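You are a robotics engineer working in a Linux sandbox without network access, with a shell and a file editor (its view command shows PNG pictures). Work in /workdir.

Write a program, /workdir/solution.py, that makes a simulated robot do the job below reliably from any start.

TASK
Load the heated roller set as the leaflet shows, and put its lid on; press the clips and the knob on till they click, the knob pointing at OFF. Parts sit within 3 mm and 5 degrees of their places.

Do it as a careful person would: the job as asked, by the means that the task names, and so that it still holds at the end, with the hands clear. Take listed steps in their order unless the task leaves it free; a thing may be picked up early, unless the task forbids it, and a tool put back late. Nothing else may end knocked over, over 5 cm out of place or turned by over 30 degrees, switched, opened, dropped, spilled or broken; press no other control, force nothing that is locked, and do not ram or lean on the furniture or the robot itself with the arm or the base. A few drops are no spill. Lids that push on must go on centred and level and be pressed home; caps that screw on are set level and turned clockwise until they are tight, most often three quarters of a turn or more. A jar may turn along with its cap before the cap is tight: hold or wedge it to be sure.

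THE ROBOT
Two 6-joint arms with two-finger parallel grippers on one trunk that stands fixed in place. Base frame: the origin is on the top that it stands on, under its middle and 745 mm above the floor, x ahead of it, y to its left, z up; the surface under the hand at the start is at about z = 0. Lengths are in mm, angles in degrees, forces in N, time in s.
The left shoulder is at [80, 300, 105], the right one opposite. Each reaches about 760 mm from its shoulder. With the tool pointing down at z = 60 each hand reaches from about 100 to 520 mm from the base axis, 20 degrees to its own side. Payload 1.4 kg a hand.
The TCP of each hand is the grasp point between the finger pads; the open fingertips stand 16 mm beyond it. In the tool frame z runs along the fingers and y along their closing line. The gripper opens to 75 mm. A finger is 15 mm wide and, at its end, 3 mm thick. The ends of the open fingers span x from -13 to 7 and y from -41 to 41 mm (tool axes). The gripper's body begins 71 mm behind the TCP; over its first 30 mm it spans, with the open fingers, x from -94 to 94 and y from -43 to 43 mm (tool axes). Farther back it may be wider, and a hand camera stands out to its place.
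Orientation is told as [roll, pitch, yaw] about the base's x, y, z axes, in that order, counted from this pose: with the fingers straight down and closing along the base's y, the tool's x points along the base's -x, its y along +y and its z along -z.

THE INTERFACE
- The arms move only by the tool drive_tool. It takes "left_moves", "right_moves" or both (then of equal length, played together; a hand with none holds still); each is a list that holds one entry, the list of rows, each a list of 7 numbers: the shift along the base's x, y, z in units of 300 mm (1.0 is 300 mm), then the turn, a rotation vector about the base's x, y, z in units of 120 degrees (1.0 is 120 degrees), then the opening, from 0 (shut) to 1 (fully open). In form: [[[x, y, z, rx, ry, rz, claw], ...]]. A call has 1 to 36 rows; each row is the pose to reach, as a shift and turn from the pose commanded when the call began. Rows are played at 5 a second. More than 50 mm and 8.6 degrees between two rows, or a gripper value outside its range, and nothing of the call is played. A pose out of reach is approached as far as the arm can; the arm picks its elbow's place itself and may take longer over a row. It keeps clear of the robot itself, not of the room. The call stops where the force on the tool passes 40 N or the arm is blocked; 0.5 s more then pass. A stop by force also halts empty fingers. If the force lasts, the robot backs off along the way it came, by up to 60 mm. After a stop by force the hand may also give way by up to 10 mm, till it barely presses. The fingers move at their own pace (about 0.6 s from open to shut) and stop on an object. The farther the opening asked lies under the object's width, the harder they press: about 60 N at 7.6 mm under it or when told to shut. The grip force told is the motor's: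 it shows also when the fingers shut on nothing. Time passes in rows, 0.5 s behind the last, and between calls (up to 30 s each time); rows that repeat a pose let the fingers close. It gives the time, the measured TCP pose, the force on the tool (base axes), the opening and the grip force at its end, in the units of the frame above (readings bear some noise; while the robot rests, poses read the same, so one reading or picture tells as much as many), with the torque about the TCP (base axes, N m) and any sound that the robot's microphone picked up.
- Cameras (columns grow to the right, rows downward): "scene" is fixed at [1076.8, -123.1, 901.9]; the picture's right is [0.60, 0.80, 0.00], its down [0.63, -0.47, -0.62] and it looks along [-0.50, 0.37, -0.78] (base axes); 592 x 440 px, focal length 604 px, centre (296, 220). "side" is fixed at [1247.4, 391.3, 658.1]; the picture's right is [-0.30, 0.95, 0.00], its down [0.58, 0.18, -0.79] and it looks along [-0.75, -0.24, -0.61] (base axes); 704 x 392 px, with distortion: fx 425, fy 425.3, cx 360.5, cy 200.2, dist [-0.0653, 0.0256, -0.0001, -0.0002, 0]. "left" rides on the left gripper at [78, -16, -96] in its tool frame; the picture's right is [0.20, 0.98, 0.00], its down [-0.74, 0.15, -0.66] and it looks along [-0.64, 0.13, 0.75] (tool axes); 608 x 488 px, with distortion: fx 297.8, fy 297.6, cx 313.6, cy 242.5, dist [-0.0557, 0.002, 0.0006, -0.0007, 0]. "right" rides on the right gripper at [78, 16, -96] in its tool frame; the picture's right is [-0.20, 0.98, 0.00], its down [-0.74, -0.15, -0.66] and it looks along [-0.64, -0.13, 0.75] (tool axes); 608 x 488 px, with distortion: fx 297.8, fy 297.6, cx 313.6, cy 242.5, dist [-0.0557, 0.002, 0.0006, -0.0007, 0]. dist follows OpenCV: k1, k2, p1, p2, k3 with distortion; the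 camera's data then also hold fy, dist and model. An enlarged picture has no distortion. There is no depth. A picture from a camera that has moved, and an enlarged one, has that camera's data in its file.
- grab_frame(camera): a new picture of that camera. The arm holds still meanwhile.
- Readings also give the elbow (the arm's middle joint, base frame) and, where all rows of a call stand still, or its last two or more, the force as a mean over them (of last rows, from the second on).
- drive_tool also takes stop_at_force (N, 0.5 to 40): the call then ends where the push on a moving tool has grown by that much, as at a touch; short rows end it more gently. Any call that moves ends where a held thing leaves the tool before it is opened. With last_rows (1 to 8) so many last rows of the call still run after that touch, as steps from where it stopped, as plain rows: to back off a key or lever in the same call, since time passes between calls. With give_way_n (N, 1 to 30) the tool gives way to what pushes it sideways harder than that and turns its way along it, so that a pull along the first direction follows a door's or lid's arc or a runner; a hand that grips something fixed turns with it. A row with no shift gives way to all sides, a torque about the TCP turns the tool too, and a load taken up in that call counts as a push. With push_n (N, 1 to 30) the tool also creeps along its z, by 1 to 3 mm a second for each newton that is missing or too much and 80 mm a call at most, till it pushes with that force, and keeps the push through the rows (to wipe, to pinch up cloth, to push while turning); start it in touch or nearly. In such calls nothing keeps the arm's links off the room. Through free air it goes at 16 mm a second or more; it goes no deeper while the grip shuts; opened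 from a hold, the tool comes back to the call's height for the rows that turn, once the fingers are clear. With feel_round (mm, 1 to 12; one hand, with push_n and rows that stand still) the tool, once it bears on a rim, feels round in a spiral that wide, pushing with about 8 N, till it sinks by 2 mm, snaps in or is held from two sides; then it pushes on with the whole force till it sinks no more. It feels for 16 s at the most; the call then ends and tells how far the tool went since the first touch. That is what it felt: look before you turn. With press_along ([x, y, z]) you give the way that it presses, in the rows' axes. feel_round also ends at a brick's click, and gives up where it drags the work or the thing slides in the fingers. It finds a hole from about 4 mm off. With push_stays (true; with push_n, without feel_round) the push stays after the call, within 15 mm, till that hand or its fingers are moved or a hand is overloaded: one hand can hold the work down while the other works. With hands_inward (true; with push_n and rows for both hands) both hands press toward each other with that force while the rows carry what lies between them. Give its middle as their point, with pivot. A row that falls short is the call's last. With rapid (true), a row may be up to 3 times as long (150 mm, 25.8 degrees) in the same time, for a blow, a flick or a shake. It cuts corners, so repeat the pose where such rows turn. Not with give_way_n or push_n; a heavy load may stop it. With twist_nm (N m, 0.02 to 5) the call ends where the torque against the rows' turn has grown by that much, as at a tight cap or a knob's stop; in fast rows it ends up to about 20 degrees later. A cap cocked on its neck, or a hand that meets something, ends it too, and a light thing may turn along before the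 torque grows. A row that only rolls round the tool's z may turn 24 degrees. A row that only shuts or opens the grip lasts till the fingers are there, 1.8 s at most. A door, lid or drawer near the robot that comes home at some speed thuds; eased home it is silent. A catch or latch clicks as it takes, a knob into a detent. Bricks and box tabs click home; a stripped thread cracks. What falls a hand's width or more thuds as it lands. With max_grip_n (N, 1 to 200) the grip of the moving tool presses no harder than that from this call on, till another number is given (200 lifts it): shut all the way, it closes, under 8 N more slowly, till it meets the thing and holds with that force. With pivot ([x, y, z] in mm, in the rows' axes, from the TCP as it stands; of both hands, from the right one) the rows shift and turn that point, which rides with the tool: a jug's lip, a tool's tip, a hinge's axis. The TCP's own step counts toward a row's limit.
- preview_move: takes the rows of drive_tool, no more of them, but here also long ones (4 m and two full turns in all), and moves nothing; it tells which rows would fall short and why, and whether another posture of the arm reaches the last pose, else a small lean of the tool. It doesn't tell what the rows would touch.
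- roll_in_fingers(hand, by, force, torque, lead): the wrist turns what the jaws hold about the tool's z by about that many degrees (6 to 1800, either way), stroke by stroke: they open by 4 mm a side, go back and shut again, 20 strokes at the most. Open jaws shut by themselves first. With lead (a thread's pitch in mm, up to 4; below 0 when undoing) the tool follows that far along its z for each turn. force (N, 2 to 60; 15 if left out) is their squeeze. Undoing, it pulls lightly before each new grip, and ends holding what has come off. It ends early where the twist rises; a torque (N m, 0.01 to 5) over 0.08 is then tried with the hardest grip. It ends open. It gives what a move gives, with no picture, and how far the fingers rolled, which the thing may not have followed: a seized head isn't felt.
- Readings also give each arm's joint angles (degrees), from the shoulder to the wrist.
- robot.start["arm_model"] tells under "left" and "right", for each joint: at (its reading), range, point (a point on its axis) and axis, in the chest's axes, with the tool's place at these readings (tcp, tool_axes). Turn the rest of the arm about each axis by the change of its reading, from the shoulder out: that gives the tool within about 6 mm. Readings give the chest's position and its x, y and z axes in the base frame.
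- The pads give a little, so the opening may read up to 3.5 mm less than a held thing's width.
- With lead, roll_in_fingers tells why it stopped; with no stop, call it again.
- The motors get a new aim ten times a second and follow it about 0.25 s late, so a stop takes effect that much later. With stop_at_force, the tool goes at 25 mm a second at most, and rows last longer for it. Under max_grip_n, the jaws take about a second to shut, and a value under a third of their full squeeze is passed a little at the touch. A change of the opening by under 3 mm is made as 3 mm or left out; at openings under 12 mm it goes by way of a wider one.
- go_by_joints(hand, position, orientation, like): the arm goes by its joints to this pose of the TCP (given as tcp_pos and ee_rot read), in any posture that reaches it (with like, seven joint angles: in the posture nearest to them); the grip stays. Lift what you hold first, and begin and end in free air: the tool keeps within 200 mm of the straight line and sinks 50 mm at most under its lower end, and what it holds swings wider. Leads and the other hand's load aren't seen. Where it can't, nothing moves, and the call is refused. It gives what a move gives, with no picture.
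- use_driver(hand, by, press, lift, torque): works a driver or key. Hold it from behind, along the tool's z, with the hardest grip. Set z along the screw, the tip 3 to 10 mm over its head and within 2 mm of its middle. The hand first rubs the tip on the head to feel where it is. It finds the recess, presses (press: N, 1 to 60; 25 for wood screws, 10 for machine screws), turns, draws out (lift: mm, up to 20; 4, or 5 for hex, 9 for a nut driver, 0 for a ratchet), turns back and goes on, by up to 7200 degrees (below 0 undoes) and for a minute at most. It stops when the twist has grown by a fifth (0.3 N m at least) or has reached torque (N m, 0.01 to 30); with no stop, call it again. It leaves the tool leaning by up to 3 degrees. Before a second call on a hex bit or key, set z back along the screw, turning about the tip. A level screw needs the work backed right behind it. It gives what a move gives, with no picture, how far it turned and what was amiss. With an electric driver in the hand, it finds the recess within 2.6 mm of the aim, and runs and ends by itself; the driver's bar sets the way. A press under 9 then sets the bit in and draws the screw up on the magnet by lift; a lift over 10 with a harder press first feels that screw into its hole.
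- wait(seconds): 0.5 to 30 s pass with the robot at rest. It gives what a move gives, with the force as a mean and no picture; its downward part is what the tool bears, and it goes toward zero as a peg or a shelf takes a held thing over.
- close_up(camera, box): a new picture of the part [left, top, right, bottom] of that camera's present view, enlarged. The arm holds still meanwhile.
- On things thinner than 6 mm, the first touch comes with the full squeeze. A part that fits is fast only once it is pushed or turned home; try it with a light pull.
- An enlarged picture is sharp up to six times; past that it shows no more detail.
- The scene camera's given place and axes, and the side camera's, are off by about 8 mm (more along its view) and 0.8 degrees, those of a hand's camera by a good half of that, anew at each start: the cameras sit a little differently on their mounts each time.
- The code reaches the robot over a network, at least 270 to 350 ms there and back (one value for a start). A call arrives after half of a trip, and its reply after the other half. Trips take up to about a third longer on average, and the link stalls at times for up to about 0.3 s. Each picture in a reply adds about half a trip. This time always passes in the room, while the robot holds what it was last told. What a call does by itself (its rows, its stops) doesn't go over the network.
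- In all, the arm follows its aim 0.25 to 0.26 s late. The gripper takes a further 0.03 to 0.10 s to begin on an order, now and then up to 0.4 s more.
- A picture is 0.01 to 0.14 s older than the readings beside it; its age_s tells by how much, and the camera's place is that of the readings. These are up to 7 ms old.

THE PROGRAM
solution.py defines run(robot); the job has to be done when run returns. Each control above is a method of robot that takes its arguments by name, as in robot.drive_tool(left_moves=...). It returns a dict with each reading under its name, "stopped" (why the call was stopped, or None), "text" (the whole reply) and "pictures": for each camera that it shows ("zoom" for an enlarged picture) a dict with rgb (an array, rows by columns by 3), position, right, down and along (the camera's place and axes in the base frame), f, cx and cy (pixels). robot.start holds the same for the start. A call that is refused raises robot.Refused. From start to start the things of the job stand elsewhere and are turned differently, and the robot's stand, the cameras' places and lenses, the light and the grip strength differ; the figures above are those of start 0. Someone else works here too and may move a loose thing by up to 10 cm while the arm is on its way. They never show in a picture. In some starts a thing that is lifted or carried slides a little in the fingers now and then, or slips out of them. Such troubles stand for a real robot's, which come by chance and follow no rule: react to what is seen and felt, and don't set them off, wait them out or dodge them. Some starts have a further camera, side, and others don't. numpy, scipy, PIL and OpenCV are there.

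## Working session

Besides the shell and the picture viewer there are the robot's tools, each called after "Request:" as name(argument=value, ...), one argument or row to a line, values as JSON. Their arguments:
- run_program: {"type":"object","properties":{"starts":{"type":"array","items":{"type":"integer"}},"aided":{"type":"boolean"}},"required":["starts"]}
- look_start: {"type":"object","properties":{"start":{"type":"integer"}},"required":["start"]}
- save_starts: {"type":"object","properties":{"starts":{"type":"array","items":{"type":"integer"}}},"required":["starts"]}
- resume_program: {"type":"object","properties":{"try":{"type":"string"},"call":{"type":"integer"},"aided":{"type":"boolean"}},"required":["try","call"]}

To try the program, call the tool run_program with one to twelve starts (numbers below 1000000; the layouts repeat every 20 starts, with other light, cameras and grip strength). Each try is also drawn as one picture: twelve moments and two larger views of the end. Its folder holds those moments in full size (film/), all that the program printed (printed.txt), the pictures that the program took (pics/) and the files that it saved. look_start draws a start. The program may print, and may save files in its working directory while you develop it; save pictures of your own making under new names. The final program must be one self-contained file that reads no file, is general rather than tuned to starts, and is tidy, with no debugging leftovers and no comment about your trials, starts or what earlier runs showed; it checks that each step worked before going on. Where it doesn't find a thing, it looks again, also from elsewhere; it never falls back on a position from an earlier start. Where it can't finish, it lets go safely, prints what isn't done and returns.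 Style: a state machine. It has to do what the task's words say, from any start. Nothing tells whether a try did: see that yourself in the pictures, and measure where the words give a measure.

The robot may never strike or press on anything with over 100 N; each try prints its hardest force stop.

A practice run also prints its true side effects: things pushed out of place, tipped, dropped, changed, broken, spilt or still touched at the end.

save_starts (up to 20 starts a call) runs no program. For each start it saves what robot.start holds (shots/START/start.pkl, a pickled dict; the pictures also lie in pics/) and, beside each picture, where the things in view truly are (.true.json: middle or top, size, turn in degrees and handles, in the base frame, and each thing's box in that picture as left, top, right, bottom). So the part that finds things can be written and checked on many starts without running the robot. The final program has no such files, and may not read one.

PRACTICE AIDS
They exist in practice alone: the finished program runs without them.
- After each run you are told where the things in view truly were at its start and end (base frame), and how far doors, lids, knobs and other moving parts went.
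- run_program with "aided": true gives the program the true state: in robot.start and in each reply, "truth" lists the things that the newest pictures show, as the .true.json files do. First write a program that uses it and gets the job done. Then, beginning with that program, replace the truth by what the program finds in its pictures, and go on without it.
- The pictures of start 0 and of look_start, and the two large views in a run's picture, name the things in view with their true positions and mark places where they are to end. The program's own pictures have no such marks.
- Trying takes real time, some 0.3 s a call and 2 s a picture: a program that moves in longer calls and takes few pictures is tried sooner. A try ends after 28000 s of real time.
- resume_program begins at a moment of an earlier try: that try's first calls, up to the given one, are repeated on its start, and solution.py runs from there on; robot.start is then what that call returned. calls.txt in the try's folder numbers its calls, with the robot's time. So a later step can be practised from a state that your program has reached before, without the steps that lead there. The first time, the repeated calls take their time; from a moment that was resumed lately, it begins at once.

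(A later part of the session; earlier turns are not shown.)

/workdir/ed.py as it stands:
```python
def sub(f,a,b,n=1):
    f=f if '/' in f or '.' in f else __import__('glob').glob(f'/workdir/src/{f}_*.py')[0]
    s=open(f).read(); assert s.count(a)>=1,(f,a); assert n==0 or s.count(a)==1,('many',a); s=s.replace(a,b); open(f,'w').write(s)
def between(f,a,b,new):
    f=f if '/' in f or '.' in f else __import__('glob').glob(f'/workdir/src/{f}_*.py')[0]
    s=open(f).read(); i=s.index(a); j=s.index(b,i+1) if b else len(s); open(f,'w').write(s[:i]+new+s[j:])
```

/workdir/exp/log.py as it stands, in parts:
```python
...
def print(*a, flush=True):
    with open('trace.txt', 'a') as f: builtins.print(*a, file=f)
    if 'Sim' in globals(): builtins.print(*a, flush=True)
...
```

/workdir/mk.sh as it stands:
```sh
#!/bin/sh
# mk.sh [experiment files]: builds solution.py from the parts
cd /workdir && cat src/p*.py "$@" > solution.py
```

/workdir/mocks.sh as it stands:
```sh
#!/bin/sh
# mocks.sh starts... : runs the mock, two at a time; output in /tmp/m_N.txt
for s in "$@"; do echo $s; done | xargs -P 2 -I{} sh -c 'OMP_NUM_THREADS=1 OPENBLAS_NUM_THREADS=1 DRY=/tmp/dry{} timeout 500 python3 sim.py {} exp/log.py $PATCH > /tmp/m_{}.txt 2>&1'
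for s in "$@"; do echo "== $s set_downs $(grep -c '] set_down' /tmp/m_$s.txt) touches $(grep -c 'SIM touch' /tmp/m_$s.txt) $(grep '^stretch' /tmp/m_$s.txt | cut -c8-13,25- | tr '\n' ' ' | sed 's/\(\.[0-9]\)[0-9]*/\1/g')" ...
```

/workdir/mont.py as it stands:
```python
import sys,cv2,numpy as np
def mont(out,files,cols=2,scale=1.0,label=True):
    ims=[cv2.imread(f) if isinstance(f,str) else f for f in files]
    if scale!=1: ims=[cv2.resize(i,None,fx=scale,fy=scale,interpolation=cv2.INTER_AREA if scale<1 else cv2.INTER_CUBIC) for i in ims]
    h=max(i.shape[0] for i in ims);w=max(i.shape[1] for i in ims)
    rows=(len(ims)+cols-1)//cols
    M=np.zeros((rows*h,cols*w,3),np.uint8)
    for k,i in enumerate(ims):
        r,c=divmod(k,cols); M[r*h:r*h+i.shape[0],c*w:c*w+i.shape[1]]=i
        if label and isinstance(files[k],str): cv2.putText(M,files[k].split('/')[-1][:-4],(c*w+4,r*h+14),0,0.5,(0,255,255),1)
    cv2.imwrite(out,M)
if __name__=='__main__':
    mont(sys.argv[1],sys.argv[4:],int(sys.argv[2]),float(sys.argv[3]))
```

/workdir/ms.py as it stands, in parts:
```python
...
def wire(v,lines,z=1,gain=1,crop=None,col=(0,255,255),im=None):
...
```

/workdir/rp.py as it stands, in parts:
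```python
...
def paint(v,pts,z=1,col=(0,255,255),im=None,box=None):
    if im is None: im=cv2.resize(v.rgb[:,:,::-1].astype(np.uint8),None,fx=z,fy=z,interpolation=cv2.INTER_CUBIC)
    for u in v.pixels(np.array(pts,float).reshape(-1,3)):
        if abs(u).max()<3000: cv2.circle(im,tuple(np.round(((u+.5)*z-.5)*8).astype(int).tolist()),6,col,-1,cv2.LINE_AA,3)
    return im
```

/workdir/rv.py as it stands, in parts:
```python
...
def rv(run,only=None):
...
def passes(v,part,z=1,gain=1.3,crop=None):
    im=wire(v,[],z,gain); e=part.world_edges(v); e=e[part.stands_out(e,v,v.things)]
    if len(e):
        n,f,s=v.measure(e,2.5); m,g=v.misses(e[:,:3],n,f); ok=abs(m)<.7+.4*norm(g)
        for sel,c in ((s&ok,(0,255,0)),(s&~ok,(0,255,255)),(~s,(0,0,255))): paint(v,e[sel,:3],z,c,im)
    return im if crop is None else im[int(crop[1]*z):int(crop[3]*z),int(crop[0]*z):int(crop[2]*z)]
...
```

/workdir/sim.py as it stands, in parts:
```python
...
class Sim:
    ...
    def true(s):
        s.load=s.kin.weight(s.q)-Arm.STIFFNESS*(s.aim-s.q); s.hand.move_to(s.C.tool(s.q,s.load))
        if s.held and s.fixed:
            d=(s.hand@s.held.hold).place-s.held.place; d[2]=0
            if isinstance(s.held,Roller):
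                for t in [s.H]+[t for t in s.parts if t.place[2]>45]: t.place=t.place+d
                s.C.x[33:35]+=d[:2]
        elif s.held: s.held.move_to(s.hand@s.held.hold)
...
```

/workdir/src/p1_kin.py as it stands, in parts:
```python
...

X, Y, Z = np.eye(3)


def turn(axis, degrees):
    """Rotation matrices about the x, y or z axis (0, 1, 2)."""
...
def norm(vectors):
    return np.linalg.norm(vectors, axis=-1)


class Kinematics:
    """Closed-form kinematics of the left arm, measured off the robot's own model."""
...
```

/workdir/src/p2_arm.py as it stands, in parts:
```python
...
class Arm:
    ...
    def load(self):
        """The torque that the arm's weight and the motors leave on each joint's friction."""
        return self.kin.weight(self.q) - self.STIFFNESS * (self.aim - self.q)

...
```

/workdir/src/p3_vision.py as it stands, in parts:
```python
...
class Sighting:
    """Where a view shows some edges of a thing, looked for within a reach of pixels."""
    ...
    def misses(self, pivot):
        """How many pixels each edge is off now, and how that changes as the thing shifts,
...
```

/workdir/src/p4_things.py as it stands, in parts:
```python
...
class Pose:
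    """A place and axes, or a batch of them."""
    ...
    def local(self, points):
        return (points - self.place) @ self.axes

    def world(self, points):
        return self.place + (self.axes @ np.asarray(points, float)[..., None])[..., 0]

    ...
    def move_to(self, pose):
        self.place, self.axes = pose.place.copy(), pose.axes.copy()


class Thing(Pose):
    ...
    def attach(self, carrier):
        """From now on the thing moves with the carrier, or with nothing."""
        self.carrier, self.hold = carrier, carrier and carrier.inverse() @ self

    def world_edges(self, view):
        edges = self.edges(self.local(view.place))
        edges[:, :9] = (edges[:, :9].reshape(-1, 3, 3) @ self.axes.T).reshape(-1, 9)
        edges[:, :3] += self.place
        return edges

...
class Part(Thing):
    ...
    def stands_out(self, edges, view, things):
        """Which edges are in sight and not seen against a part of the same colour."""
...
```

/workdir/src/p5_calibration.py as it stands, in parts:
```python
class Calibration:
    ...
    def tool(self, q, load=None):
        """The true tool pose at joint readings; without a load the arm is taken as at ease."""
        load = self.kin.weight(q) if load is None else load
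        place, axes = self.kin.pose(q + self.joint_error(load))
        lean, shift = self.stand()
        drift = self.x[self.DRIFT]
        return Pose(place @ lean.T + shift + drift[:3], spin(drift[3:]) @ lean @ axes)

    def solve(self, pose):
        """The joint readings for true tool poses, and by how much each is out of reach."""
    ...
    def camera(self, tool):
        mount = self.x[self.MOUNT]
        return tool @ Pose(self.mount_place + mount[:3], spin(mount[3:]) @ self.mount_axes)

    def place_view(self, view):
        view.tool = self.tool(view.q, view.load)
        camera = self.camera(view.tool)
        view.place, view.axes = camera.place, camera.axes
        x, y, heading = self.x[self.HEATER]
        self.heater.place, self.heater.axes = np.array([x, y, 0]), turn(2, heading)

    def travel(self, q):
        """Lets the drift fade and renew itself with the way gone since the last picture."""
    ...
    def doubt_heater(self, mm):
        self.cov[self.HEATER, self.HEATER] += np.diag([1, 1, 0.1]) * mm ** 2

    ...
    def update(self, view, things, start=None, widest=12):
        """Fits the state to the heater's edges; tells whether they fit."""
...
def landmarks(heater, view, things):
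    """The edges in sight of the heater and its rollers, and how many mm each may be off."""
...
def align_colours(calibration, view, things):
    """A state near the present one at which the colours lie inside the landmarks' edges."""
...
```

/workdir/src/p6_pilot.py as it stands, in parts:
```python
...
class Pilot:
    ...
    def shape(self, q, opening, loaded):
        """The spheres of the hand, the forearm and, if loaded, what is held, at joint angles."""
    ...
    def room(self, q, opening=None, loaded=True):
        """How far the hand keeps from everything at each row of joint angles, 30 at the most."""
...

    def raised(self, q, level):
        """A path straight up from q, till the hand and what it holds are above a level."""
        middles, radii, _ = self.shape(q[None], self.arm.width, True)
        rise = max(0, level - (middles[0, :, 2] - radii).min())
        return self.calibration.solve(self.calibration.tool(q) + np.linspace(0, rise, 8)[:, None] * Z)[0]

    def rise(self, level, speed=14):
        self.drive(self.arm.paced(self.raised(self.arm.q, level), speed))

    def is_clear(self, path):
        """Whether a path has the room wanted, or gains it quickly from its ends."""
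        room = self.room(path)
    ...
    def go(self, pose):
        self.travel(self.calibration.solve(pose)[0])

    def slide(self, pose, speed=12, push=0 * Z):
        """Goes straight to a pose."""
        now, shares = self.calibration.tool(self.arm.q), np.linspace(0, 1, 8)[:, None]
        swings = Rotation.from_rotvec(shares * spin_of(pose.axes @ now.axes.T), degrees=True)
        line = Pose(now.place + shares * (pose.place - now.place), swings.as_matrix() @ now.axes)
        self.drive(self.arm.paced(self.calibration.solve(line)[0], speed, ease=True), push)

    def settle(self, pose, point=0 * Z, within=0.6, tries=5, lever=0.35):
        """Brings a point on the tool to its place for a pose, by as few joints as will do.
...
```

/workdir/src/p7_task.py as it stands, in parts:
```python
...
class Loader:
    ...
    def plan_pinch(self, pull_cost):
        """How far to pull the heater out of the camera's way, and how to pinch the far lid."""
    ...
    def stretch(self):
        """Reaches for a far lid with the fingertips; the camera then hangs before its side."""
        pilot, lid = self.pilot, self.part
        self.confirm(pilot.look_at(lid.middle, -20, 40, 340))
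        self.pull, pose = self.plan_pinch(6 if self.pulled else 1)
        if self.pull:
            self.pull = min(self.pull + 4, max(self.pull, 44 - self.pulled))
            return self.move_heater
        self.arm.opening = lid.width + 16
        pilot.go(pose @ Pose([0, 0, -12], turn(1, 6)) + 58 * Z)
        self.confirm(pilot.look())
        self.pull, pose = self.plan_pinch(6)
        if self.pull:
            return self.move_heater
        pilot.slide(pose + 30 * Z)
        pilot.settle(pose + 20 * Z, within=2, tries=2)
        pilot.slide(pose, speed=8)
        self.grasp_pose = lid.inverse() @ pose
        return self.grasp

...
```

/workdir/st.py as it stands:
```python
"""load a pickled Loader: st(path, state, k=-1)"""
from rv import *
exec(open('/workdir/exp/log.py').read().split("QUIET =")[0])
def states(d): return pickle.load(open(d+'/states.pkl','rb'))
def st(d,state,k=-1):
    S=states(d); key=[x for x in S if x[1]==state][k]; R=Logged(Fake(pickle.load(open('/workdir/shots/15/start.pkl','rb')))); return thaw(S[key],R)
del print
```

```bash
cd /workdir && grep -h 'SIM touch' /tmp/m_[0-9].txt | cut -c1-100; grep -n -B22 -A6 'knob is not on its seat' /tmp/m_4.txt | head -50 | cut -c1-160; grep -n -B6 -A3 'no clear way' /tmp/m_7.txt | head -24 | cut -c1-160
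```

```text
   SIM touch clip [435.3  47.   51.2] -1.0 call 267
   SIM touch clip [434.7  80.9  51.2] -1.4 call 286
   SIM touch clip [434.7  80.9  51.2] -1.1 call 297
   SIM touch clip [434.1 114.9  51.2] -1.4 call 328
   SIM touch knob [432.8 190.9  52.5] -1.7 call 380
   SIM touch clip [435.   99.   51.2] -1.8 call 277
   SIM touch clip [435.   99.   51.2] -1.5 call 288
   SIM touch knob [435.  209.   52.5] -1.6 call 369
   SIM touch clip [432.3  50.   51.2] -1.2 call 257
   SIM touch small roller [345.5 183.8   9. ] -1.3 call 32
   SIM touch clip [437.6  40.9  51.2] -1.9 call 253
   SIM touch clip [437.6  40.9  51.2] -1.5 call 264
   SIM touch clip [434.  142.9  51.2] -1.1 call 354
   SIM touch clip [433.   40.   51.2] -2.8 call 269
   SIM touch clip [433.   74.   51.2] -2.2 call 287
   SIM touch heater [551. 112.   0.] -1.1 call 322
   SIM touch knob [433.  184.   52.5] -2.4 call 379
   SIM touch clip [427.8  61.1  51.2] -1.6 call 256
   SIM touch clip [428.4  95.1  51.2] -1.1 call 289
   SIM touch clip [428.9 129.1  51.2] -1.4 call 319
   SIM touch clip [428.9 129.1  51.2] -1.5 call 330
   SIM touch knob [430.3 205.   52.5] -1.3 call 381
   SIM touch heater [544. 128.   0.] -1.1 call 246
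   SIM touch clip [424.8  58.1  51.2] -1.7 call 259
429-inserted [-2.1  1.3 -0.7] 1.0
430-pushed 12 [-0.7  0.  -0.2] [-0.9  0.  -1. ] False
431-SOUND 373 snap
432-pushed 22 [-0.7  0.  -0.2] [-0.8  0.  -0.9] True
433-[374 667s] release
434-   SIM released knob off [-3.6  2.4  1. ] tilt 1.4 yaw -1.1 t 667
435-[376 670s] verify
436-  look #377 due seen 84.0 1.0 0.1 at [427.8 188.2 100. ] lean 15 heading -71
437-    fit knob [432.6 184.6  52.5] 0.00 0.89 moved [0. 0. 0.]
438-seated knob 0 0.89 [0. 0. 0.] [0. 0. 0.]
439-  look #380 due seen 112.0 0.98 0.7 at [420.  187.4 129.7] lean 20 heading -51
440-    fit knob [432.7 184.7  52.5] 0.00 1.00 moved [0. 0. 0.]
441-seated knob 0 1.0 [0. 0. 0.] [0. 0. 0.]
442-  look #383 due seen 97.0 1.0 0.6 at [423.7 176.8 130.6] lean 20 heading 11
443-    fit knob [432.5 184.6  52.5] 0.00 1.00 moved [0. 0. 0.]
444-seated knob 0 1.0 [0. 0. 0.] [0. 0. 0.]
445-  look #386 due seen 81.0 1.0 0.4 at [420.6 181.2 130.7] lean 20 heading -21
446-    fit knob [432.6 184.6  52.5] 0.00 1.00 moved [0. 0. 0.]
447-seated knob 0 1.0 [0. 0. 0.] [0. 0. 0.]
448-    fit knob [432.6 184.6  52.5] 0.06 2.89 moved [0. 0. 0.]
449-    fit knob [432.6 184.6  62.5] 0.07 3.00 moved [0. 0. 0.]
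450-    fit knob [432.6 184.6  72.5] 0.08 2.87 moved [0. 0. 0.]
451:verify: the knob is not on its seat
452-[387 683s] recover
453-[389 687s] search
454-  look #391 due seen 141.0 0.99 0.5 at [435.9 294.2 136. ] lean 22 heading -36
455-  look #393  seen 51.0 1.0 0.7 at [291.9 243.1 142.8] lean 12 heading -35
456-  look #395  seen 32.0 1.0 0.3 at [301.1 112.8 143.6] lean 12 heading -35
457-  look #397 due seen 87.0 1.0 0.6 at [386.7  32.2 126.8] lean 32 heading -5
--
564-  look #571 due seen 93.0 1.0 0.5 at [468.9 294.4 107.5] lean 20 heading -86
565-  look #573 due seen 154.0 1.0 0.3 at [309.7 263.5 142.9] lean 10 heading -102
566-  look #575  seen 64.0 0.97 0.6 at [319.6 133.7 143.4] lean 10 heading -101
567-  look #577 due seen 108.0 0.99 0.4 at [417.4  90.8 128.9] lean 30 heading -70
568-  look #579   0.0 0.0 0.0 at [232.9 245.7 109.5] lean 10 heading -121
569-  look #581   0.0 0.0 0.0 at [238.6 135.6 143.3] lean 10 heading -122
570-  look #583 due seen 194.0 0.99 0.1 at [574.8 333.8 117.6] lean 40 heading -55
571-  look #585 due seen 265.0 1.0 0.3 at [561.7 296.9 209.3] lean 42 heading -35
572-search: no knob was found
573-[585 1064s] recover
574-[587 1067s] search
575-  look #589 due seen 78.0 1.0 0.4 at [470.6 279.2 108.8] lean 10 heading -72
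576-  look #591   0.0 0.0 0.0 at [306.7 236.7 145.3] lean 0 heading -170
577-  look #593 due seen 87.0 1.0 0.3 at [324.8  96.5 107.6] lean 0 heading 139
578-  look #595 due seen 138.0 1.0 0.1 at [415.1  64.9 138.2] lean 20 heading -56
579-  look #597  seen 28.0 1.0 0.3 at [226.4 238.  146.7] lean 0 heading -168
580-  look #599   14.0 0.0 0.0 at [225.7 111.4 146.6] lean 0 heading 87
581-  look #601 due seen 180.0 1.0 0.2 at [574.8 307.9 129.2] lean 30 heading -40
582-  look #603 due seen 232.0 1.0 0.1 at [545.3 228.6 219.1] lean 40 heading -20
583-search: no knob was found
446-   SIM released medium roller off [-0.  0.  0.] tilt 0.0 yaw 0.0 t 706
447-  look #399 due seen 167.0 0.98 0.1 at [443.2 121.6 172.9] lean 26 heading -23
448-[399 714s] choose
449-[399 714s] stretch
450-  look #401  seen 43.0 1.0 0.1 at [640.7 189.2 175.9] lean 48 heading -20
451-stretch 779.8683927539861 0 (84.0, -8.0, -2.0, 2.5, 3.6706272187840483)
452:stretch: there is no clear way
453-[401 718s] recover
454-[403 721s] search
455-  look #405 due seen 99.0 1.0 0.1 at [534.1 139.7 204.5] lean 44 heading 1
456-[405 724s] choose
457-[405 724s] stretch
458-  look #407  seen 45.0 1.0 0.0 at [640.  188.3 174.1] lean 48 heading -21
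459-stretch 780.0154109877747 0 (84.0, -8.0, -2.0, 2.5, 3.6606484319201087)
460:stretch: there is no clear way
461-[407 728s] recover
462-[409 731s] search
463-  look #411 due seen 195.0 1.0 0.2 at [561.9 296.2 211.6] lean 42 heading -35
464-[411 734s] choose
465-[411 734s] stretch
466-  look #413  seen 42.0 1.0 0.0 at [641.3 190.4 174.9] lean 48 heading -20
467-stretch 779.7094528938605 0 (84.0, -8.0, -2.0, 2.5, 3.7487875427173663)
468:stretch: there is no clear way
469-[413 738s] recover
```

```bash
cd /workdir && cat > t2.py <<'EOF'
from st import *
ld=st('/tmp/dry7','stretch',1); pilot,lid=ld.pilot,ld.part
pull,pose=ld.plan_pinch(6)
ld.arm.opening=lid.width+16
for nm,p in (('pre',pose @ Pose([0, 0, -12], turn(1, 6)) + 58 * Z),('+30',pose+30*Z),('+20',pose+20*Z),('0',pose)):
    q,short=pilot.calibration.solve(p); t=pilot.calibration.tool(q); print(nm,q,short,t.place-p.place,pilot.room(q[None],42),pilot.room(q[None]))
goal=pilot.calibration.solve(pose @ Pose([0, 0, -12], turn(1, 6)) + 58 * Z)[0]
pilot.arm.q=ld.arm.q
for level in (0,65,95,135,175):
    up, down = pilot.raised(pilot.arm.q, level), pilot.raised(goal, level)[::-1]
    a,b=up[-1],down[0]; across=np.linspace(a, b, int(abs(b - a).max() / 3) + 3)
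    print(level,pilot.room(up),pilot.room(across),pilot.room(down))
EOF
timeout 100 python3 t2.py
```

```text
stretch 780.0296147920269 0 (84.0, -8.0, -2.0, 2.5, 3.6571372160174036)
pre [10.1 68.  22.9 12.3 89.3  9.6] 15.273335929307109 [-14.4   2.6  -4.5] [5.4] [5.4]
+30 [10.4 73.7 22.9  0.6 90.3  9.7] 5.229046928692355 [-5.   0.9 -1. ] [9.5] [9.5]
+20 [10.4 74.8 22.9 -0.5 90.3  9.7] 3.290657376288891 [-3.2  0.6 -0.6] [5.9] [5.9]
0 [10.4 76.9 22.9 -2.7 90.3  9.7] 0.0 [-0. -0.  0.] [3.7] [3.7]
0 [30. 30. 30. 30. 30. 30. 30. 30.] [30.  30.  30.  30.  30.  30.  30.  30.  30.  30.  30.  26.6 19.8 15.6  6.7  0.1  1.1 -2.2 -9.6 -5.6  5.4] [5.4 5.4 5.4 5.4 5.4 5.4 5.4 5.4]
65 [30. 30. 30. 30. 30. 30. 30. 30.] [30.  30.  30.  30.  30.  30.  30.  30.  30.  30.  30.  26.6 19.8 15.6  6.7  0.1  1.1 -2.2 -9.6 -5.6  5.4] [5.4 5.4 5.4 5.4 5.4 5.4 5.4 5.4]
95 [30. 30. 30. 30. 30. 30. 30. 30.] [30.  30.  30.  30.  30.  30.  30.  30.  30.  30.  30.  29.5 23.6 19.3 10.   8.3  1.7 -7.6 -4.6  3.1] [3.1 2.4 2.4 2.9 3.5 4.2 4.8 5.4]
135 [30. 30. 30. 30. 30. 30. 30. 30.] [30.  30.  30.  30.  30.  30.  30.  30.  30.  30.  30.  30.  30.  30.  29.2 26.9 22.2 17.7 14.8] [14.8  9.6  6.4  6.4  4.1  3.4  3.1  5.4]
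175 [30. 30. 30. 30. 30. 30. 30. 30.] [30. 30. 30. 30. 30. 30. 30. 30. 30. 30. 30. 30. 30. 30. 30. 30. 30. 30. 30.] [30.  30.  24.7 14.3  6.7  4.8  2.6  5.4]
```

```bash
cd /workdir && cat > t2.py <<'EOF'
from st import *
for d in ('/tmp/dry7','/tmp/dry0','/tmp/dry5','/tmp/dry2'):
  ld=st(d,'stretch',1); pilot,lid=ld.pilot,ld.part
  pull,pose=ld.plan_pinch(6)
  q=pilot.calibration.solve(pose)[0]
  for peek in ([0,-11,0,22,0,0],[0,-10,0,18,0,0],[0,-12,0,26,0,0]):
    path=np.vstack([np.linspace(q+peek,q+[0,-9,0,0,0,0],5),np.linspace(q+[0,-9,0,0,0,0],q,10)])
    cam=pilot.calibration.camera(pilot.calibration.tool(path[0])); l=cam.local(lid.world(np.array([[0,0,96],[0,0,72]]))); 
    print(pilot.room(path,42),cam.place,'px',(l[:,:2]/l[:,2:]*262.7+[314,242]).ravel(), l[0,2].round())
EOF
timeout 100 python3 t2.py
```

```text
stretch 780.0296147920269 0 (84.0, -8.0, -2.0, 2.5, 3.6571372160174036)
[-7.7  3.3 17.4 30.  30.  30.  30.  30.  30.  29.1 25.1 18.1 11.1  7.9  3.7] [643.4 158.6 124.9] px [338.8  99.6 353.6  55. ] 161.0
[-2.   9.6 21.6 30.  30.  30.  30.  30.  30.  29.1 25.1 18.1 11.1  7.9  3.7] [653.6 156.8 121.5] px [345.8  87.9 363.   38. ] 148.0
[-9.  -1.2 13.8 29.6 30.  30.  30.  30.  30.  29.1 25.1 18.1 11.1  7.9  3.7] [632.8 160.6 128.6] px [332.3 110.9 345.2  70.8] 174.0
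stretch 777.6782627294389 0 (84.0, -8.0, 1.0, 2.5, 3.3941440592880383)
[-4.1  7.4 21.8 30.  30.  30.  30.  30.  29.2 25.8 25.9 21.3 14.4 11.7  3.4] [653.4 171.1 112.5] px [330.4 121.6 345.4  77.3] 157.0
[ 2.8 14.3 26.1 30.  30.  30.  30.  30.  29.2 25.8 25.9 21.3 14.4 11.7  3.4] [664.1 169.3 109.4] px [336.7 111.7 353.9  62.4] 145.0
[-9.2  3.1 17.7 30.  30.  30.  30.  30.  29.2 25.8 25.9 21.3 14.4 11.7  3.4] [642.2 172.9 115.9] px [324.6 131.3 337.7  91.4] 170.0
stretch 771.8553653907113 0 (82.0, 0.0, 2.5, 4.5, 3.8998473006224117)
[-5.9  5.9 20.7 30.  30.  30.  30.  30.  28.2 25.  25.2 21.2 15.3 13.5  3.9] [642.1 174.4 117.5] px [327.7 117.9 336.4  72.9] 161.0
[ 1.1 13.1 25.3 30.  30.  30.  30.  30.  28.2 25.  25.2 21.2 15.3 13.5  3.9] [653.  172.4 114.1] px [331.9 106.8 342.1  56.4] 148.0
[-11.5   1.2  16.5  30.   30.   30.   30.   30.   28.2  25.   25.2  21.2  15.3  13.5   3.9] [630.8 176.5 121.3] px [323.7 128.7 331.3  88.3] 174.0
stretch 775.7989513533112 0 (84.0, -8.0, 4.0, 2.5, 3.0880299801953868)
[-6.2  4.6 18.9 30.  30.  30.  30.  30.  26.1 22.5 22.7 18.2 11.1  8.   3.1] [658.1 158.5 112.8] px [340.5 125.4 356.6  79.3] 150.0
[ 0.3 11.7 23.3 30.  30.  30.  30.  30.  26.1 22.5 22.7 18.2 11.1  8.   3.1] [668.7 156.7 110. ] px [347.8 115.9 366.7  64.3] 138.0
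[-13.2   0.7  14.9  30.   30.   30.   30.   30.   26.1  22.5  22.7  18.2  11.1   8.    3.1] [647.1 160.4 116.1] px [333.7 134.9 347.7  93.3] 163.0
```

```bash
cd /workdir && sed -i 's/for peek in .*/for peek in ([0,-13,0,24,0,0],[0,-13,0,22,0,0],[0,-12,0,20,0,0]):/' t2.py && timeout 100 python3 t2.py
```

```text
stretch 780.0296147920269 0 (84.0, -8.0, -2.0, 2.5, 3.6571372160174036)
[-7.1  5.7 19.7 30.  30.  30.  30.  30.  30.  29.1 25.1 18.1 11.1  7.9  3.7] [637.2 159.8 141.8] px [346.9  70.3 362.3  23.7] 160.0
[-3.3 10.3 22.7 30.  30.  30.  30.  30.  30.  29.1 25.1 18.1 11.1  7.9  3.7] [642.1 158.9 145.2] px [355.5  49.5 372.9  -2.1] 150.0
[-0.1 11.7 22.7 30.  30.  30.  30.  30.  30.  29.1 25.1 18.1 11.1  7.9  3.7] [647.7 157.9 138.6] px [355.4  54.9 373.6   1.8] 146.0
stretch 777.6782627294389 0 (84.0, -8.0, 1.0, 2.5, 3.3941440592880383)
[-4.9  9.1 23.  30.  30.  30.  30.  30.  29.2 25.8 25.9 21.3 14.4 11.7  3.4] [647.3 172.1 129.4] px [339.1  91.9 354.6  45.6] 156.0
[ 0.7 13.8 26.  30.  30.  30.  30.  30.  29.2 25.8 25.9 21.3 14.4 11.7  3.4] [652.6 171.2 133. ] px [347.3  72.2 364.9  20.9] 147.0
[ 2.9 15.6 26.5 30.  30.  30.  30.  30.  29.2 25.8 25.9 21.3 14.4 11.7  3.4] [658.3 170.3 126.5] px [346.8  78.3 365.   25.7] 143.0
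stretch 771.8553653907113 0 (82.0, 0.0, 2.5, 4.5, 3.8998473006224117)
[-6.3  7.5 22.2 30.  30.  30.  30.  30.  28.2 25.  25.2 21.2 15.3 13.5  3.9] [635.8 175.6 134.3] px [332.3  88.6 341.4  41.8] 160.0
[-2.1 12.3 25.2 30.  30.  30.  30.  30.  28.2 25.  25.2 21.2 15.3 13.5  3.9] [641.2 174.6 137.7] px [337.4  68.1 347.6  16.4] 151.0
[ 1.2 14.3 25.6 30.  30.  30.  30.  30.  28.2 25.  25.2 21.2 15.3 13.5  3.9] [647.  173.5 131. ] px [337.5  73.6 348.2  20.3] 146.0
stretch 775.7989513533112 0 (84.0, -8.0, 4.0, 2.5, 3.0880299801953868)
[-7.2  6.6 20.7 30.  30.  30.  30.  30.  26.1 22.5 22.7 18.2 11.1  8.   3.1] [652.2 159.4 129.9] px [349.7  94.3 366.5  45.9] 149.0
[-2.1 11.4 23.7 30.  30.  30.  30.  30.  26.1 22.5 22.7 18.2 11.1  8.   3.1] [657.5 158.4 133.7] px [359.   74.1 378.1  20.4] 140.0
[ 0.3 13.4 23.9 30.  30.  30.  30.  30.  26.1 22.5 22.7 18.2 11.1  8.   3.1] [663.1 157.5 127.1] px [358.7  80.8 378.7  25.7] 136.0
```

```bash
cd /workdir && sed -i 's/for peek in .*/for peek in ([0,-15,0,30,0,0],[0,-16,0,32,0,0],[0,-18,0,38,0,0]):/' t2.py && timeout 100 python3 t2.py
```

```text
stretch 780.0296147920269 0 (84.0, -8.0, -2.0, 2.5, 3.6571372160174036)
[ 6.3  0.2 14.9 30.  30.  30.  30.  30.  30.  29.1 25.1 18.1 11.1  7.9  3.7] [620.3 162.9 152.2] px [338.9  81.4 351.6  41.5] 179.0
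[14.8  5.3 14.2 30.  30.  30.  30.  30.  30.  29.1 25.1 18.1 11.1  7.9  3.7] [614.1 164.  159. ] px [338.4  78.6 350.5  40. ] 185.0
[23.7 13.5  9.3 28.6 30.  30.  30.  30.  30.  29.1 25.1 18.1 11.1  7.9  3.7] [595.9 167.4 170. ] px [330.5  92.1 340.4  59.1] 207.0
stretch 777.6782627294389 0 (84.0, -8.0, 1.0, 2.5, 3.3941440592880383)
[ 4.1  1.2 18.6 30.  30.  30.  30.  30.  29.2 25.8 25.9 21.3 14.4 11.7  3.4] [629.6 175.  139.5] px [332.1 100.5 345.   60.7] 175.0
[12.9  5.2 18.2 30.  30.  30.  30.  30.  29.2 25.8 25.9 21.3 14.4 11.7  3.4] [623.3 176.  146.2] px [332.   97.  344.3  58.5] 181.0
[24.3 13.2 12.5 30.  30.  30.  30.  30.  29.2 25.8 25.9 21.3 14.4 11.7  3.4] [604.3 179.2 156.9] px [324.8 108.5 335.1  75.4] 203.0
stretch 771.8553653907113 0 (82.0, 0.0, 2.5, 4.5, 3.8998473006224117)
[ 6.   0.8 17.2 30.  30.  30.  30.  30.  28.2 25.  25.2 21.2 15.3 13.5  3.9] [618.  178.9 144.9] px [327.4  99.  334.8  59.1] 180.0
[15.4  5.9 16.6 30.  30.  30.  30.  30.  28.2 25.  25.2 21.2 15.3 13.5  3.9] [611.6 180.1 151.7] px [327.   96.1 334.1  57.6] 186.0
[24.6 14.2 10.8 30.  30.  30.  30.  30.  28.2 25.  25.2 21.2 15.3 13.5  3.9] [592.4 183.7 162.8] px [322.2 109.2 328.   76.2] 210.0
stretch 775.7989513533112 0 (84.0, -8.0, 4.0, 2.5, 3.0880299801953868)
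[ 4.4  0.1 16.3 30.  30.  30.  30.  30.  26.1 22.5 22.7 18.2 11.1  8.   3.1] [634.9 162.3 139.7] px [341.3 102.4 355.   60.9] 168.0
[13.6  5.3 16.2 30.  30.  30.  30.  30.  26.1 22.5 22.7 18.2 11.1  8.   3.1] [628.6 163.3 146.4] px [340.9  98.5 354.   58.4] 174.0
[23.6 13.3 10.6 29.8 30.  30.  30.  30.  26.1 22.5 22.7 18.2 11.1  8.   3.1] [609.8 166.5 156.9] px [332.6 109.7 343.3  75.3] 195.0
```

```bash
cd /workdir && python3 - <<'EOF'
from ed import *
between('p6','    def raised(self, q, level):','    def rise(self','''    def raised(self, q, level):
        """A path up from q, till the hand and what it holds are above a level.

        It is straight, unless that is out of reach; then the arm rises by its shoulder.
        """
        middles, radii, _ = self.shape(q[None], self.arm.width, True)
        rises = np.linspace(0, max(0, level - (middles[0, :, 2] - radii).min()), 8)[:, None]
        path = self.calibration.solve(self.calibration.tool(q) + rises * Z)[0]
        return path if path[-1, 2] > 26 else q - rises / 10 * SHOULDER

''')
sub('p1','X, Y, Z = np.eye(3)\n','X, Y, Z = np.eye(3)\nSHOULDER, WRIST = np.eye(6)[[1, 3]]\n')
sub('p7','''        pilot.go(pose @ Pose([0, 0, -12], turn(1, 6)) + 58 * Z)
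''','''        pilot.travel(pilot.calibration.solve(pose)[0] - 18 * SHOULDER + 38 * WRIST)
''')
sub('p7','''        pilot.slide(pose + 30 * Z)
        pilot.settle(pose + 20 * Z, within=2, tries=2)
''','''        above = pilot.calibration.solve(pose)[0] - 1.7 * SHOULDER
        pilot.travel(above)
        pilot.settle(pilot.calibration.tool(above), within=2, tries=2)
''')
EOF
./mk.sh exp/log.py; time SKIP=17 ./mocks.sh 0 1 2 4 7 10 11 12 13 14
```

```text
== 0 set_downs 1 touches 0  778.1 40 (84.0, -8.0, 1.0, 2.5, 3.3)  777.9 0 (84.0, -8.0, 1.0, 2.5, 3.3)  778.4 0 (84.0, -8.0, -0.5, 2.5, 3.4) 
t 166.2 troubles ['left 0']
sim time 166 pics 24 calls 83 cpu 17
== 1 set_downs 1 touches 0  777.8 34 (84.0, -8.0, 1.0, 4.5, 1.2)  777.8 0 (84.0, -8.0, 1.0, 4.5, 1.2)  778.2 (84.0, -8.0, -0.5, 2.5, 3.3) 
t 203.0 troubles ['left 0']
sim time 203 pics 31 calls 104 cpu 17
== 2 set_downs 1 touches 0  775.5 34 (84.0, -8.0, 4.0, 2.5, 3.0)  775.4 0 (84.0, -8.0, 4.0, 2.5, 3.0)  775.7 0 (84.0, -8.0, 4.0, 2.5, 2.9) 
t 163.74999999999997 troubles ['left 0']
sim time 164 pics 24 calls 82 cpu 16
== 4 set_downs 1 touches 0  777.9 40 (84.0, -8.0, -0.5, 2.5, 3.5)  777.8 0 (84.0, -8.0, -0.5, 2.5, 3.4)  778.2 0 (84.0, -8.0, -0.5, 2.5, 3.4) 
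t 164.54999999999995 troubles ['left 0']
sim time 165 pics 24 calls 82 cpu 16
== 7 set_downs 1 touches 0  780.7 40 (84.0, 0.0, -3.5, 2.5, 2.0)  780.8 0 (84.0, -8.0, -3.5, 2.5, 3.7)  781.4 0 (84.0, -8.0, -3.5, 2.5, 3.9) 
t 164.14999999999998 troubles ['left 0']
sim time 164 pics 24 calls 82 cpu 15
== 10 set_downs 1 touches 0  779.7 40 (84.0, -8.0, -2.0, 2.5, 3.6)  779.4 0 (84.0, -8.0, -2.0, 2.5, 3.6)  780.2 0 (84.0, -8.0, -2.0, 2.5, 3.7) 
t 162.49999999999997 troubles ['left 0']
sim time 162 pics 24 calls 81 cpu 18
== 11 set_downs 1 touches 0  780.4 40 (84.0, -8.0, -2.0, 2.5, 3.7)  780.4 0 (84.0, -8.0, -2.0, 2.5, 3.6)  780.7 0 (84.0, -8.0, -2.0, 2.5, 3.5) 
t 162.65 troubles ['left 0']
sim time 163 pics 24 calls 80 cpu 17
== 12 set_downs 1 touches 0  773.6 40 (82.0, 0.0, 1.0, 4.5, 3.9)  773.7 0 (82.0, 0.0, 1.0, 4.5, 3.8)  774.0 0 (84.0, -8.0, 4.0, 2.5, 2.7) 
t 164.94999999999996 troubles ['left 0']
sim time 165 pics 24 calls 82 cpu 19
== 13 set_downs 1 touches 0  773.5 40 (82.0, 0.0, 1.0, 4.5, 4.2)  773.5 0 (82.0, 0.0, 1.0, 4.5, 4.1)  773.8 0 (82.0, 0.0, 1.0, 4.5, 4.0) 
t 163.5 troubles ['left 0']
sim time 164 pics 24 calls 81 cpu 17
== 14 set_downs 1 touches 0  773.5 40 (82.0, 0.0, 1.0, 4.5, 4.1)  773.7 0 (84.0, -8.0, 4.0, 2.5, 3.0)  774.0 0 (84.0, -8.0, 4.0, 2.5, 3.1) 
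t 165.79999999999995 troubles ['left 0']
sim time 166 pics 24 calls 83 cpu 17
real	1m29.453s
user	2m50.929s
sys	0m0.673s
```

```bash
cd /workdir && python3 - <<'EOF'
from ed import *
sub('p7','self.pull = min(self.pull + 4, max(self.pull, 44 - self.pulled))','self.pull = max(self.pull, 44 - self.pulled)')
EOF
cat > t3.py <<'EOF'
from st import *
for n in range(20):
    T=[t for f in glob.glob(f'/workdir/shots/{n}/pics/*.true.json') for t in json.load(open(f))['things']]
    s=pickle.load(open(f'/workdir/shots/{n}/start.pkl','rb')); k=Kinematics(s)
    l=[t for t in T if 'lid' in t['name']][0]; h=[t for t in T if 'heater' in t['name']][0]
    print(n,l['centre'],l['yaw'],h['centre'],'r %.1f'%norm((np.array(l['centre'])-k.base)[:2]),k.base,k.links,k.tool)
print(s['arm_model']['left']['range'])
for n in range(28,40):
    L=pickle.load(open(f'/workdir/runs/025_start{n}/log.pkl','rb'))
    seq=[]
    for i,d in enumerate(L):
        for t in d.get('truth',[]):
            if 'lid' in t['name'] and (not seq or norm(np.array(t['centre'])-seq[-1][1])>3): seq.append((i,np.array(t['centre']),round(norm((np.array(t['centre'])-k.base)[:2]),1)))
    print(n,seq[:4])
EOF
timeout 100 python3 t3.py
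```

```text
0 [827.0, 166.0, 57.0] -89.0 [552.0, 121.0, 53.0] r 778.6 [ 60. 300.   0.] [264.  252.3  74. ] [ 44.1  -0.1 166.3]
1 [829.0, 175.0, 57.0] -90.0 [553.0, 137.0, 53.0] r 779.2 [ 59.9 300.1   0. ] [264.1 252.2  74. ] [ 44.    0.  166.3]
2 [823.0, 159.0, 57.0] -90.0 [548.0, 119.0, 53.0] r 775.9 [ 60. 300.   0.] [264.  252.2  74. ] [ 43.9  -0.  166.3]
3 [823.0, 168.0, 57.0] -89.0 [549.0, 124.0, 53.0] r 774.4 [ 60.  300.1   0. ] [264.  252.3  74. ] [ 44.   -0.  166.4]
4 [827.0, 167.0, 57.0] -88.0 [553.0, 117.0, 53.0] r 778.4 [ 60.  299.9   0. ] [264.1 252.2  73.9] [ 44.    0.  166.4]
5 [820.0, 162.0, 57.0] -91.0 [544.0, 125.0, 53.0] r 772.4 [ 60.  299.9   0. ] [264.1 252.2  74. ] [ 44.   -0.  166.3]
6 [822.0, 154.0, 57.0] -92.0 [546.0, 123.0, 53.0] r 776.2 [ 59.7 300.1   0. ] [264.  252.2  73.9] [ 44.    0.  166.3]
7 [826.0, 151.0, 57.0] -90.0 [551.0, 112.0, 53.0] r 780.5 [ 59.9 300.    0. ] [264.1 252.2  74. ] [ 44.    0.  166.3]
8 [823.0, 166.0, 57.0] -91.0 [547.0, 131.0, 53.0] r 774.7 [ 60. 300.   0.] [264.  252.2  74. ] [ 44.   -0.  166.2]
9 [819.0, 163.0, 57.0] -91.0 [544.0, 128.0, 53.0] r 771.3 [ 59.9 299.8   0. ] [264.  252.3  73.9] [ 44.1  -0.  166.4]
10 [828.0, 169.0, 57.0] -89.0 [554.0, 125.0, 53.0] r 779.2 [ 59.9 300.    0. ] [264.1 252.2  73.9] [ 44.   -0.  166.3]
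11 [828.0, 164.0, 57.0] -92.0 [552.0, 132.0, 53.0] r 780.0 [ 60.  300.2   0. ] [264.  252.3  74.1] [ 44.1  -0.1 166.3]
12 [823.0, 162.0, 57.0] -89.0 [548.0, 119.0, 53.0] r 775.4 [ 60. 300.   0.] [264.  252.3  74. ] [ 44.    0.  166.3]
13 [825.0, 182.0, 57.0] -90.0 [550.0, 142.0, 53.0] r 774.0 [ 60.  299.9   0. ] [264.1 252.2  74. ] [ 44.    0.  166.3]
14 [825.0, 182.0, 57.0] -90.0 [550.0, 142.0, 53.0] r 774.1 [ 60.  300.1   0. ] [264.  252.2  74. ] [ 44.    0.  166.3]
15 [825.0, 182.0, 57.0] -90.0 [550.0, 142.0, 53.0] r 773.9 [ 60.2 300.1   0. ] [264.1 252.2  74. ] [ 44.    0.1 166.3]
16 [825.0, 182.0, 57.0] -90.0 [550.0, 142.0, 53.0] r 774.0 [ 60.  299.9   0. ] [264.  252.3  74. ] [ 44.1   0.1 166.3]
17 [825.0, 182.0, 57.0] -90.0 [550.0, 142.0, 53.0] r 773.8 [ 60.2 299.9   0. ] [264.1 252.2  73.9] [ 44.   -0.  166.4]
18 [825.0, 182.0, 57.0] -90.0 [550.0, 142.0, 53.0] r 774.0 [ 60.  299.9   0. ] [264.  252.2  74. ] [ 44.    0.  166.3]
19 [825.0, 182.0, 57.0] -90.0 [550.0, 142.0, 53.0] r 774.0 [ 60.  299.9   0. ] [264.  252.3  74. ] [ 43.9  -0.  166.3]
[[-148.0, 173.0], [-88.0, 118.0], [0.0, 0.0], [2.0, 175.0], [-88.0, 88.0], [2.0, 178.0], [-118.0, 118.0]]
28 [(0, array([823., 166.,  57.]), 774.7)]
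29 [(0, array([819., 163.,  57.]), 771.2)]
30 [(0, array([828., 169.,  57.]), 779.1)]
31 [(0, array([828., 164.,  57.]), 779.9)]
32 [(0, array([823., 162.,  57.]), 775.4)]
33 [(0, array([825., 182.,  57.]), 774.0), (281, array([832., 182.,  57.]), 781.0), (299, array([843., 180.,  57.]), 792.1)]
34 [(0, array([825., 182.,  57.]), 774.0)]
35 [(0, array([825., 182.,  57.]), 774.0)]
36 [(0, array([825., 182.,  57.]), 774.0)]
37 [(0, array([825., 182.,  57.]), 774.0), (472, array([831., 178.,  57.]), 780.6), (496, array([827., 178.,  97.]), 776.6), (497, array([543., 136., 174.]), 510.1)]
38 [(0, array([825., 182.,  57.]), 774.0)]
39 [(0, array([825., 182.,  57.]), 774.0), (509, array([819., 182.,  69.]), 768.1), (510, array([554., 142., 169.]), 518.6), (511, array([558., 140., 162.]), 523.0)]
```

```bash
cd /workdir && cat rv.py; cat rp.py | head -40; ls runs | grep 025 | head -3; ls runs/025_start39 | head; ls runs/025_start39/pics | head -5
```

```text
"""rebuild the views of a logged run: rv(run) -> {call: View (with .things, .truth)}"""
from ms import *
def rv(run,only=None):
    Lg=pickle.load(open(f'/workdir/runs/{run}/log.pkl','rb')); st=dict(Lg[0]); f0=f'/workdir/runs/{run}/pics/000_left.png'
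    st['pictures']={'left':pic(f0 if os.path.exists(f0) else '/workdir/shots/15/pics/000_left.png')}
    fs=sorted(glob.glob(f'/workdir/runs/{run}/pics/*zoom.png')); calls=[(i,l) for i,l in enumerate(Lg) if l['call']=='close_up']; out={}; kin=Kinematics(st)
    for f,(i,l) in zip(fs,calls):
        if 'x' not in l or (only is not None and i not in only): continue
        v=View(pic(f),l['q'],l['load'],l['width']); H=Heater(); C=Calibration(kin,st,H); C.x=l['x'].copy(); C.cov=l['cov'].astype(float); C.place_view(v); hand=Hand(); hand.move_to(v.tool); v.mask(hand.outlines(v.width))
        v.f=f; v.C=C; v.H=H; v.hand=hand; v.things=[]; v.truth=l.get('truth')
        for n,c,p,a,car in l['things']:
            if n=='Heater': v.things.append(H); continue
            t=Roller(c) if n=='Roller' else globals()[n](); t.move_to(Pose(p,a)); t.car=car; v.things.append(t)
        out[i]=v
    return out
def show(v,z=1,gain=1.2,things=None,crop=None):
    im=wire(v,[],z,gain); m=cv2.resize(v.free,None,fx=z,fy=z,interpolation=cv2.INTER_NEAREST); cs,_=cv2.findContours(m.astype(np.uint8),cv2.RETR_LIST,cv2.CHAIN_APPROX_SIMPLE); cv2.drawContours(im,cs,-1,(0,160,0),1)
    for t in things or v.things:
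        e=t.seen_edges(v,v.things)
        if len(e): paint(v,e[:,:3],z,(0,255,255),im)
    cv2.putText(im,v.f[-12:-9],(4,14),0,.5,(0,0,255),1)
    return im if crop is None else im[int(crop[1]*z):int(crop[3]*z),int(crop[0]*z):int(crop[2]*z)]
def zoomv(run,k):
    """the zoom picture at call k, placed like the look just before it"""
    Lg=pickle.load(open(f'/workdir/runs/{run}/log.pkl','rb')); j=max(i for i in range(k) if 'x' in Lg[i]); v=rv(run,[j])[j]
    fs=sorted(glob.glob(f'/workdir/runs/{run}/pics/*zoom.png')); calls=[i for i,l in enumerate(Lg) if l['call']=='close_up']
    f=fs[calls.index(k)]; w=View(pic(f),v.q,v.load,v.width); v.C.place_view(w); w.mask(v.hand.outlines(v.width)); w.f=f; w.C=v.C; w.H=v.H; w.hand=v.hand; w.things=v.things; return w
def passes(v,part,z=1,gain=1.3,crop=None):
    im=wire(v,[],z,gain); e=part.world_edges(v); e=e[part.stands_out(e,v,v.things)]
    if len(e):
        n,f,s=v.measure(e,2.5); m,g=v.misses(e[:,:3],n,f); ok=abs(m)<.7+.4*norm(g)
        for sel,c in ((s&ok,(0,255,0)),(s&~ok,(0,255,255)),(~s,(0,0,255))): paint(v,e[sel,:3],z,c,im)
    return im if crop is None else im[int(crop[1]*z):int(crop[3]*z),int(crop[0]*z):int(crop[2]*z)]
if __name__=='__main__':
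    ims=[]
    for a in sys.argv[3:]:
        run,ks=a.split(':'); ks=[int(k) for k in ks.split(',')]; V=rv(run,ks); ims+=[show(V[k],crop=(0,0,608,int(sys.argv[2]))) for k in ks]
    mont('/workdir/v/a.png',ims,int(sys.argv[1]))
"""replay helpers"""
import glob,pickle,json,sys,os,time
for f in sorted(glob.glob('/workdir/src/p*.py')): exec(compile(open(f).read(),f,'exec'))
from mont import mont
np.set_printoptions(precision=2,suppress=True,linewidth=200)
class Fake:
    Refused=Exception
    def __init__(s,start): s.start=start
def pic(f):
    d=json.load(open(f[:-4]+'.json')); d['rgb']=cv2.imread(f)[:,:,::-1].copy(); return d
def load(run):
    Lg=pickle.load(open(f'/workdir/runs/{run}/log.pkl','rb')); st=dict(Lg[0]); st['pictures']={'left':pic(f'/workdir/runs/{run}/pics/000_left.png')}
    fs=sorted(glob.glob(f'/workdir/runs/{run}/pics/*zoom.png')); calls=[(i,l) for i,l in enumerate(Lg) if l['call']=='close_up']
    return Fake(st),[(f,dict(l,n=i)) for f,(i,l) in zip(fs,calls)]
def paint(v,pts,z=1,col=(0,255,255),im=None,box=None):
    if im is None: im=cv2.resize(v.rgb[:,:,::-1].astype(np.uint8),None,fx=z,fy=z,interpolation=cv2.INTER_CUBIC)
    for u in v.pixels(np.array(pts,float).reshape(-1,3)):
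        if abs(u).max()<3000: cv2.circle(im,tuple(np.round(((u+.5)*z-.5)*8).astype(int).tolist()),6,col,-1,cv2.LINE_AA,3)
    return im
025_start28
025_start29
025_start30
calls.txt
film
film.png
log.pkl
pics
printed.txt
solution.py
states.pkl
trace.txt
000_left.json
000_left.png
000_right.json
000_right.png
000_scene.json
```

```bash
cd /workdir && python3 - <<'EOF'
from ed import *
sub('rv.py',"t.move_to(Pose(p,a)); t.car=car; v.things.append(t)","t.move_to(Pose(p,a)); t.car=car; v.things.append(t); t.attach({'Heater':H,'Hand':hand}.get(car))")
between('rv.py',"def passes(","if __name__",'''def passes(v,part,z=1,gain=1.3,crop=None):
    im=wire(v,[],z,gain); e=part.world_edges(v); e=e[part.stands_out(e,v,v.things)]
    if len(e):
        paint(v,e[:,:3],z,(0,0,255),im); s=Sighting(v,part,e,2.5); m,g,w=s.misses(part.middle); ok=abs(m)<.7+.4*norm(g[:,:3]); P=part.world(s.points)
        for sel,c in ((ok,(0,255,0)),(~ok,(0,255,255))): paint(v,P[sel],z,c,im)
    return im if crop is None else im[int(crop[1]*z):int(crop[3]*z),int(crop[0]*z):int(crop[2]*z)]
''')
EOF
cat > c1.py <<'EOF'
"""replays the calibration of a run with the present code"""
from rv import *
for run in sys.argv[1:]:
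    V=rv('025_start'+run); ks=sorted(V); C=None; bad=[]; chis=[]; dev=[]
    for k in ks:
        v=V[k]; old=v.C.x.copy(); oldcam=v.H.local(v.place)
        if C is None or k<20: C=v.C; C.last_q=v.q; continue
        jump=norm(old[33:35]-prev[33:35])>8 if 'prev' in dir() and k>25 else False; prev=old
        v.C.x=C.x.copy(); v.C.cov=C.cov.copy(); v.C.last_q=C.last_q; C=v.C
        if jump: C.x[33:]=old[33:]; C.doubt_heater(3)
        C.travel(v.q); C.place_view(v)
        due=len(landmarks(v.H,v,v.things)[0])>70; ok=C.update(v,v.things,widest=8)
        if due and not ok:
            r=v.report; s,c=C.x.copy(),C.cov.copy(); C.doubt_heater(4); ok2=C.update(v,v.things,align_colours(C,v,v.things))
            if not ok2: C.x,C.cov=s,c
            bad.append((k,r,ok2,v.report))
        if ok: chis.append(v.report[2]); dev.append((norm(v.H.local(v.place)-oldcam),k))
    print(run,len(ks),'chi',np.percentile(chis,[50,90,99]),'dev from old',np.percentile([d for d,_ in dev],[50,90]),[(round(d,1),k) for d,k in sorted(dev)[-3:]])
    for b in bad: print('   ',*[tuple(map(float,x)) if isinstance(x,tuple) else x for x in b])
EOF
timeout 560 python3 c1.py 39 37 35 29 36 2>&1 | sed 's/np.float64//g'
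```

```text
39 173 chi [ 1.8   6.03 14.37] dev from old [0.6  1.18] [((1.5), 782), ((1.5), 611), ((1.6), 141)]
    529 (126.0, 0.47, 2.9) False (126.0, 0.45, 0.1)
37 150 chi [ 2.1   6.76 11.86] dev from old [0.53 1.58] [((2.4), 661), ((2.5), 684), ((2.8), 663)]
35 142 chi [1.6  4.36 9.99] dev from old [0.4 1.2] [((1.5), 524), ((1.6), 512), ((1.6), 393)]
    506 (169.0, 0.67, 41.0) True (171.0, 0.97, 3.2)
29 110 chi [ 2.05  6.5  14.37] dev from old [0.33 0.81] [((1.2), 47), ((1.4), 420), ((2.1), 485)]
36 122 chi [ 2.    6.67 18.25] dev from old [0.39 3.25] [((3.9), 568), ((4.1), 532), ((4.2), 580)]
```

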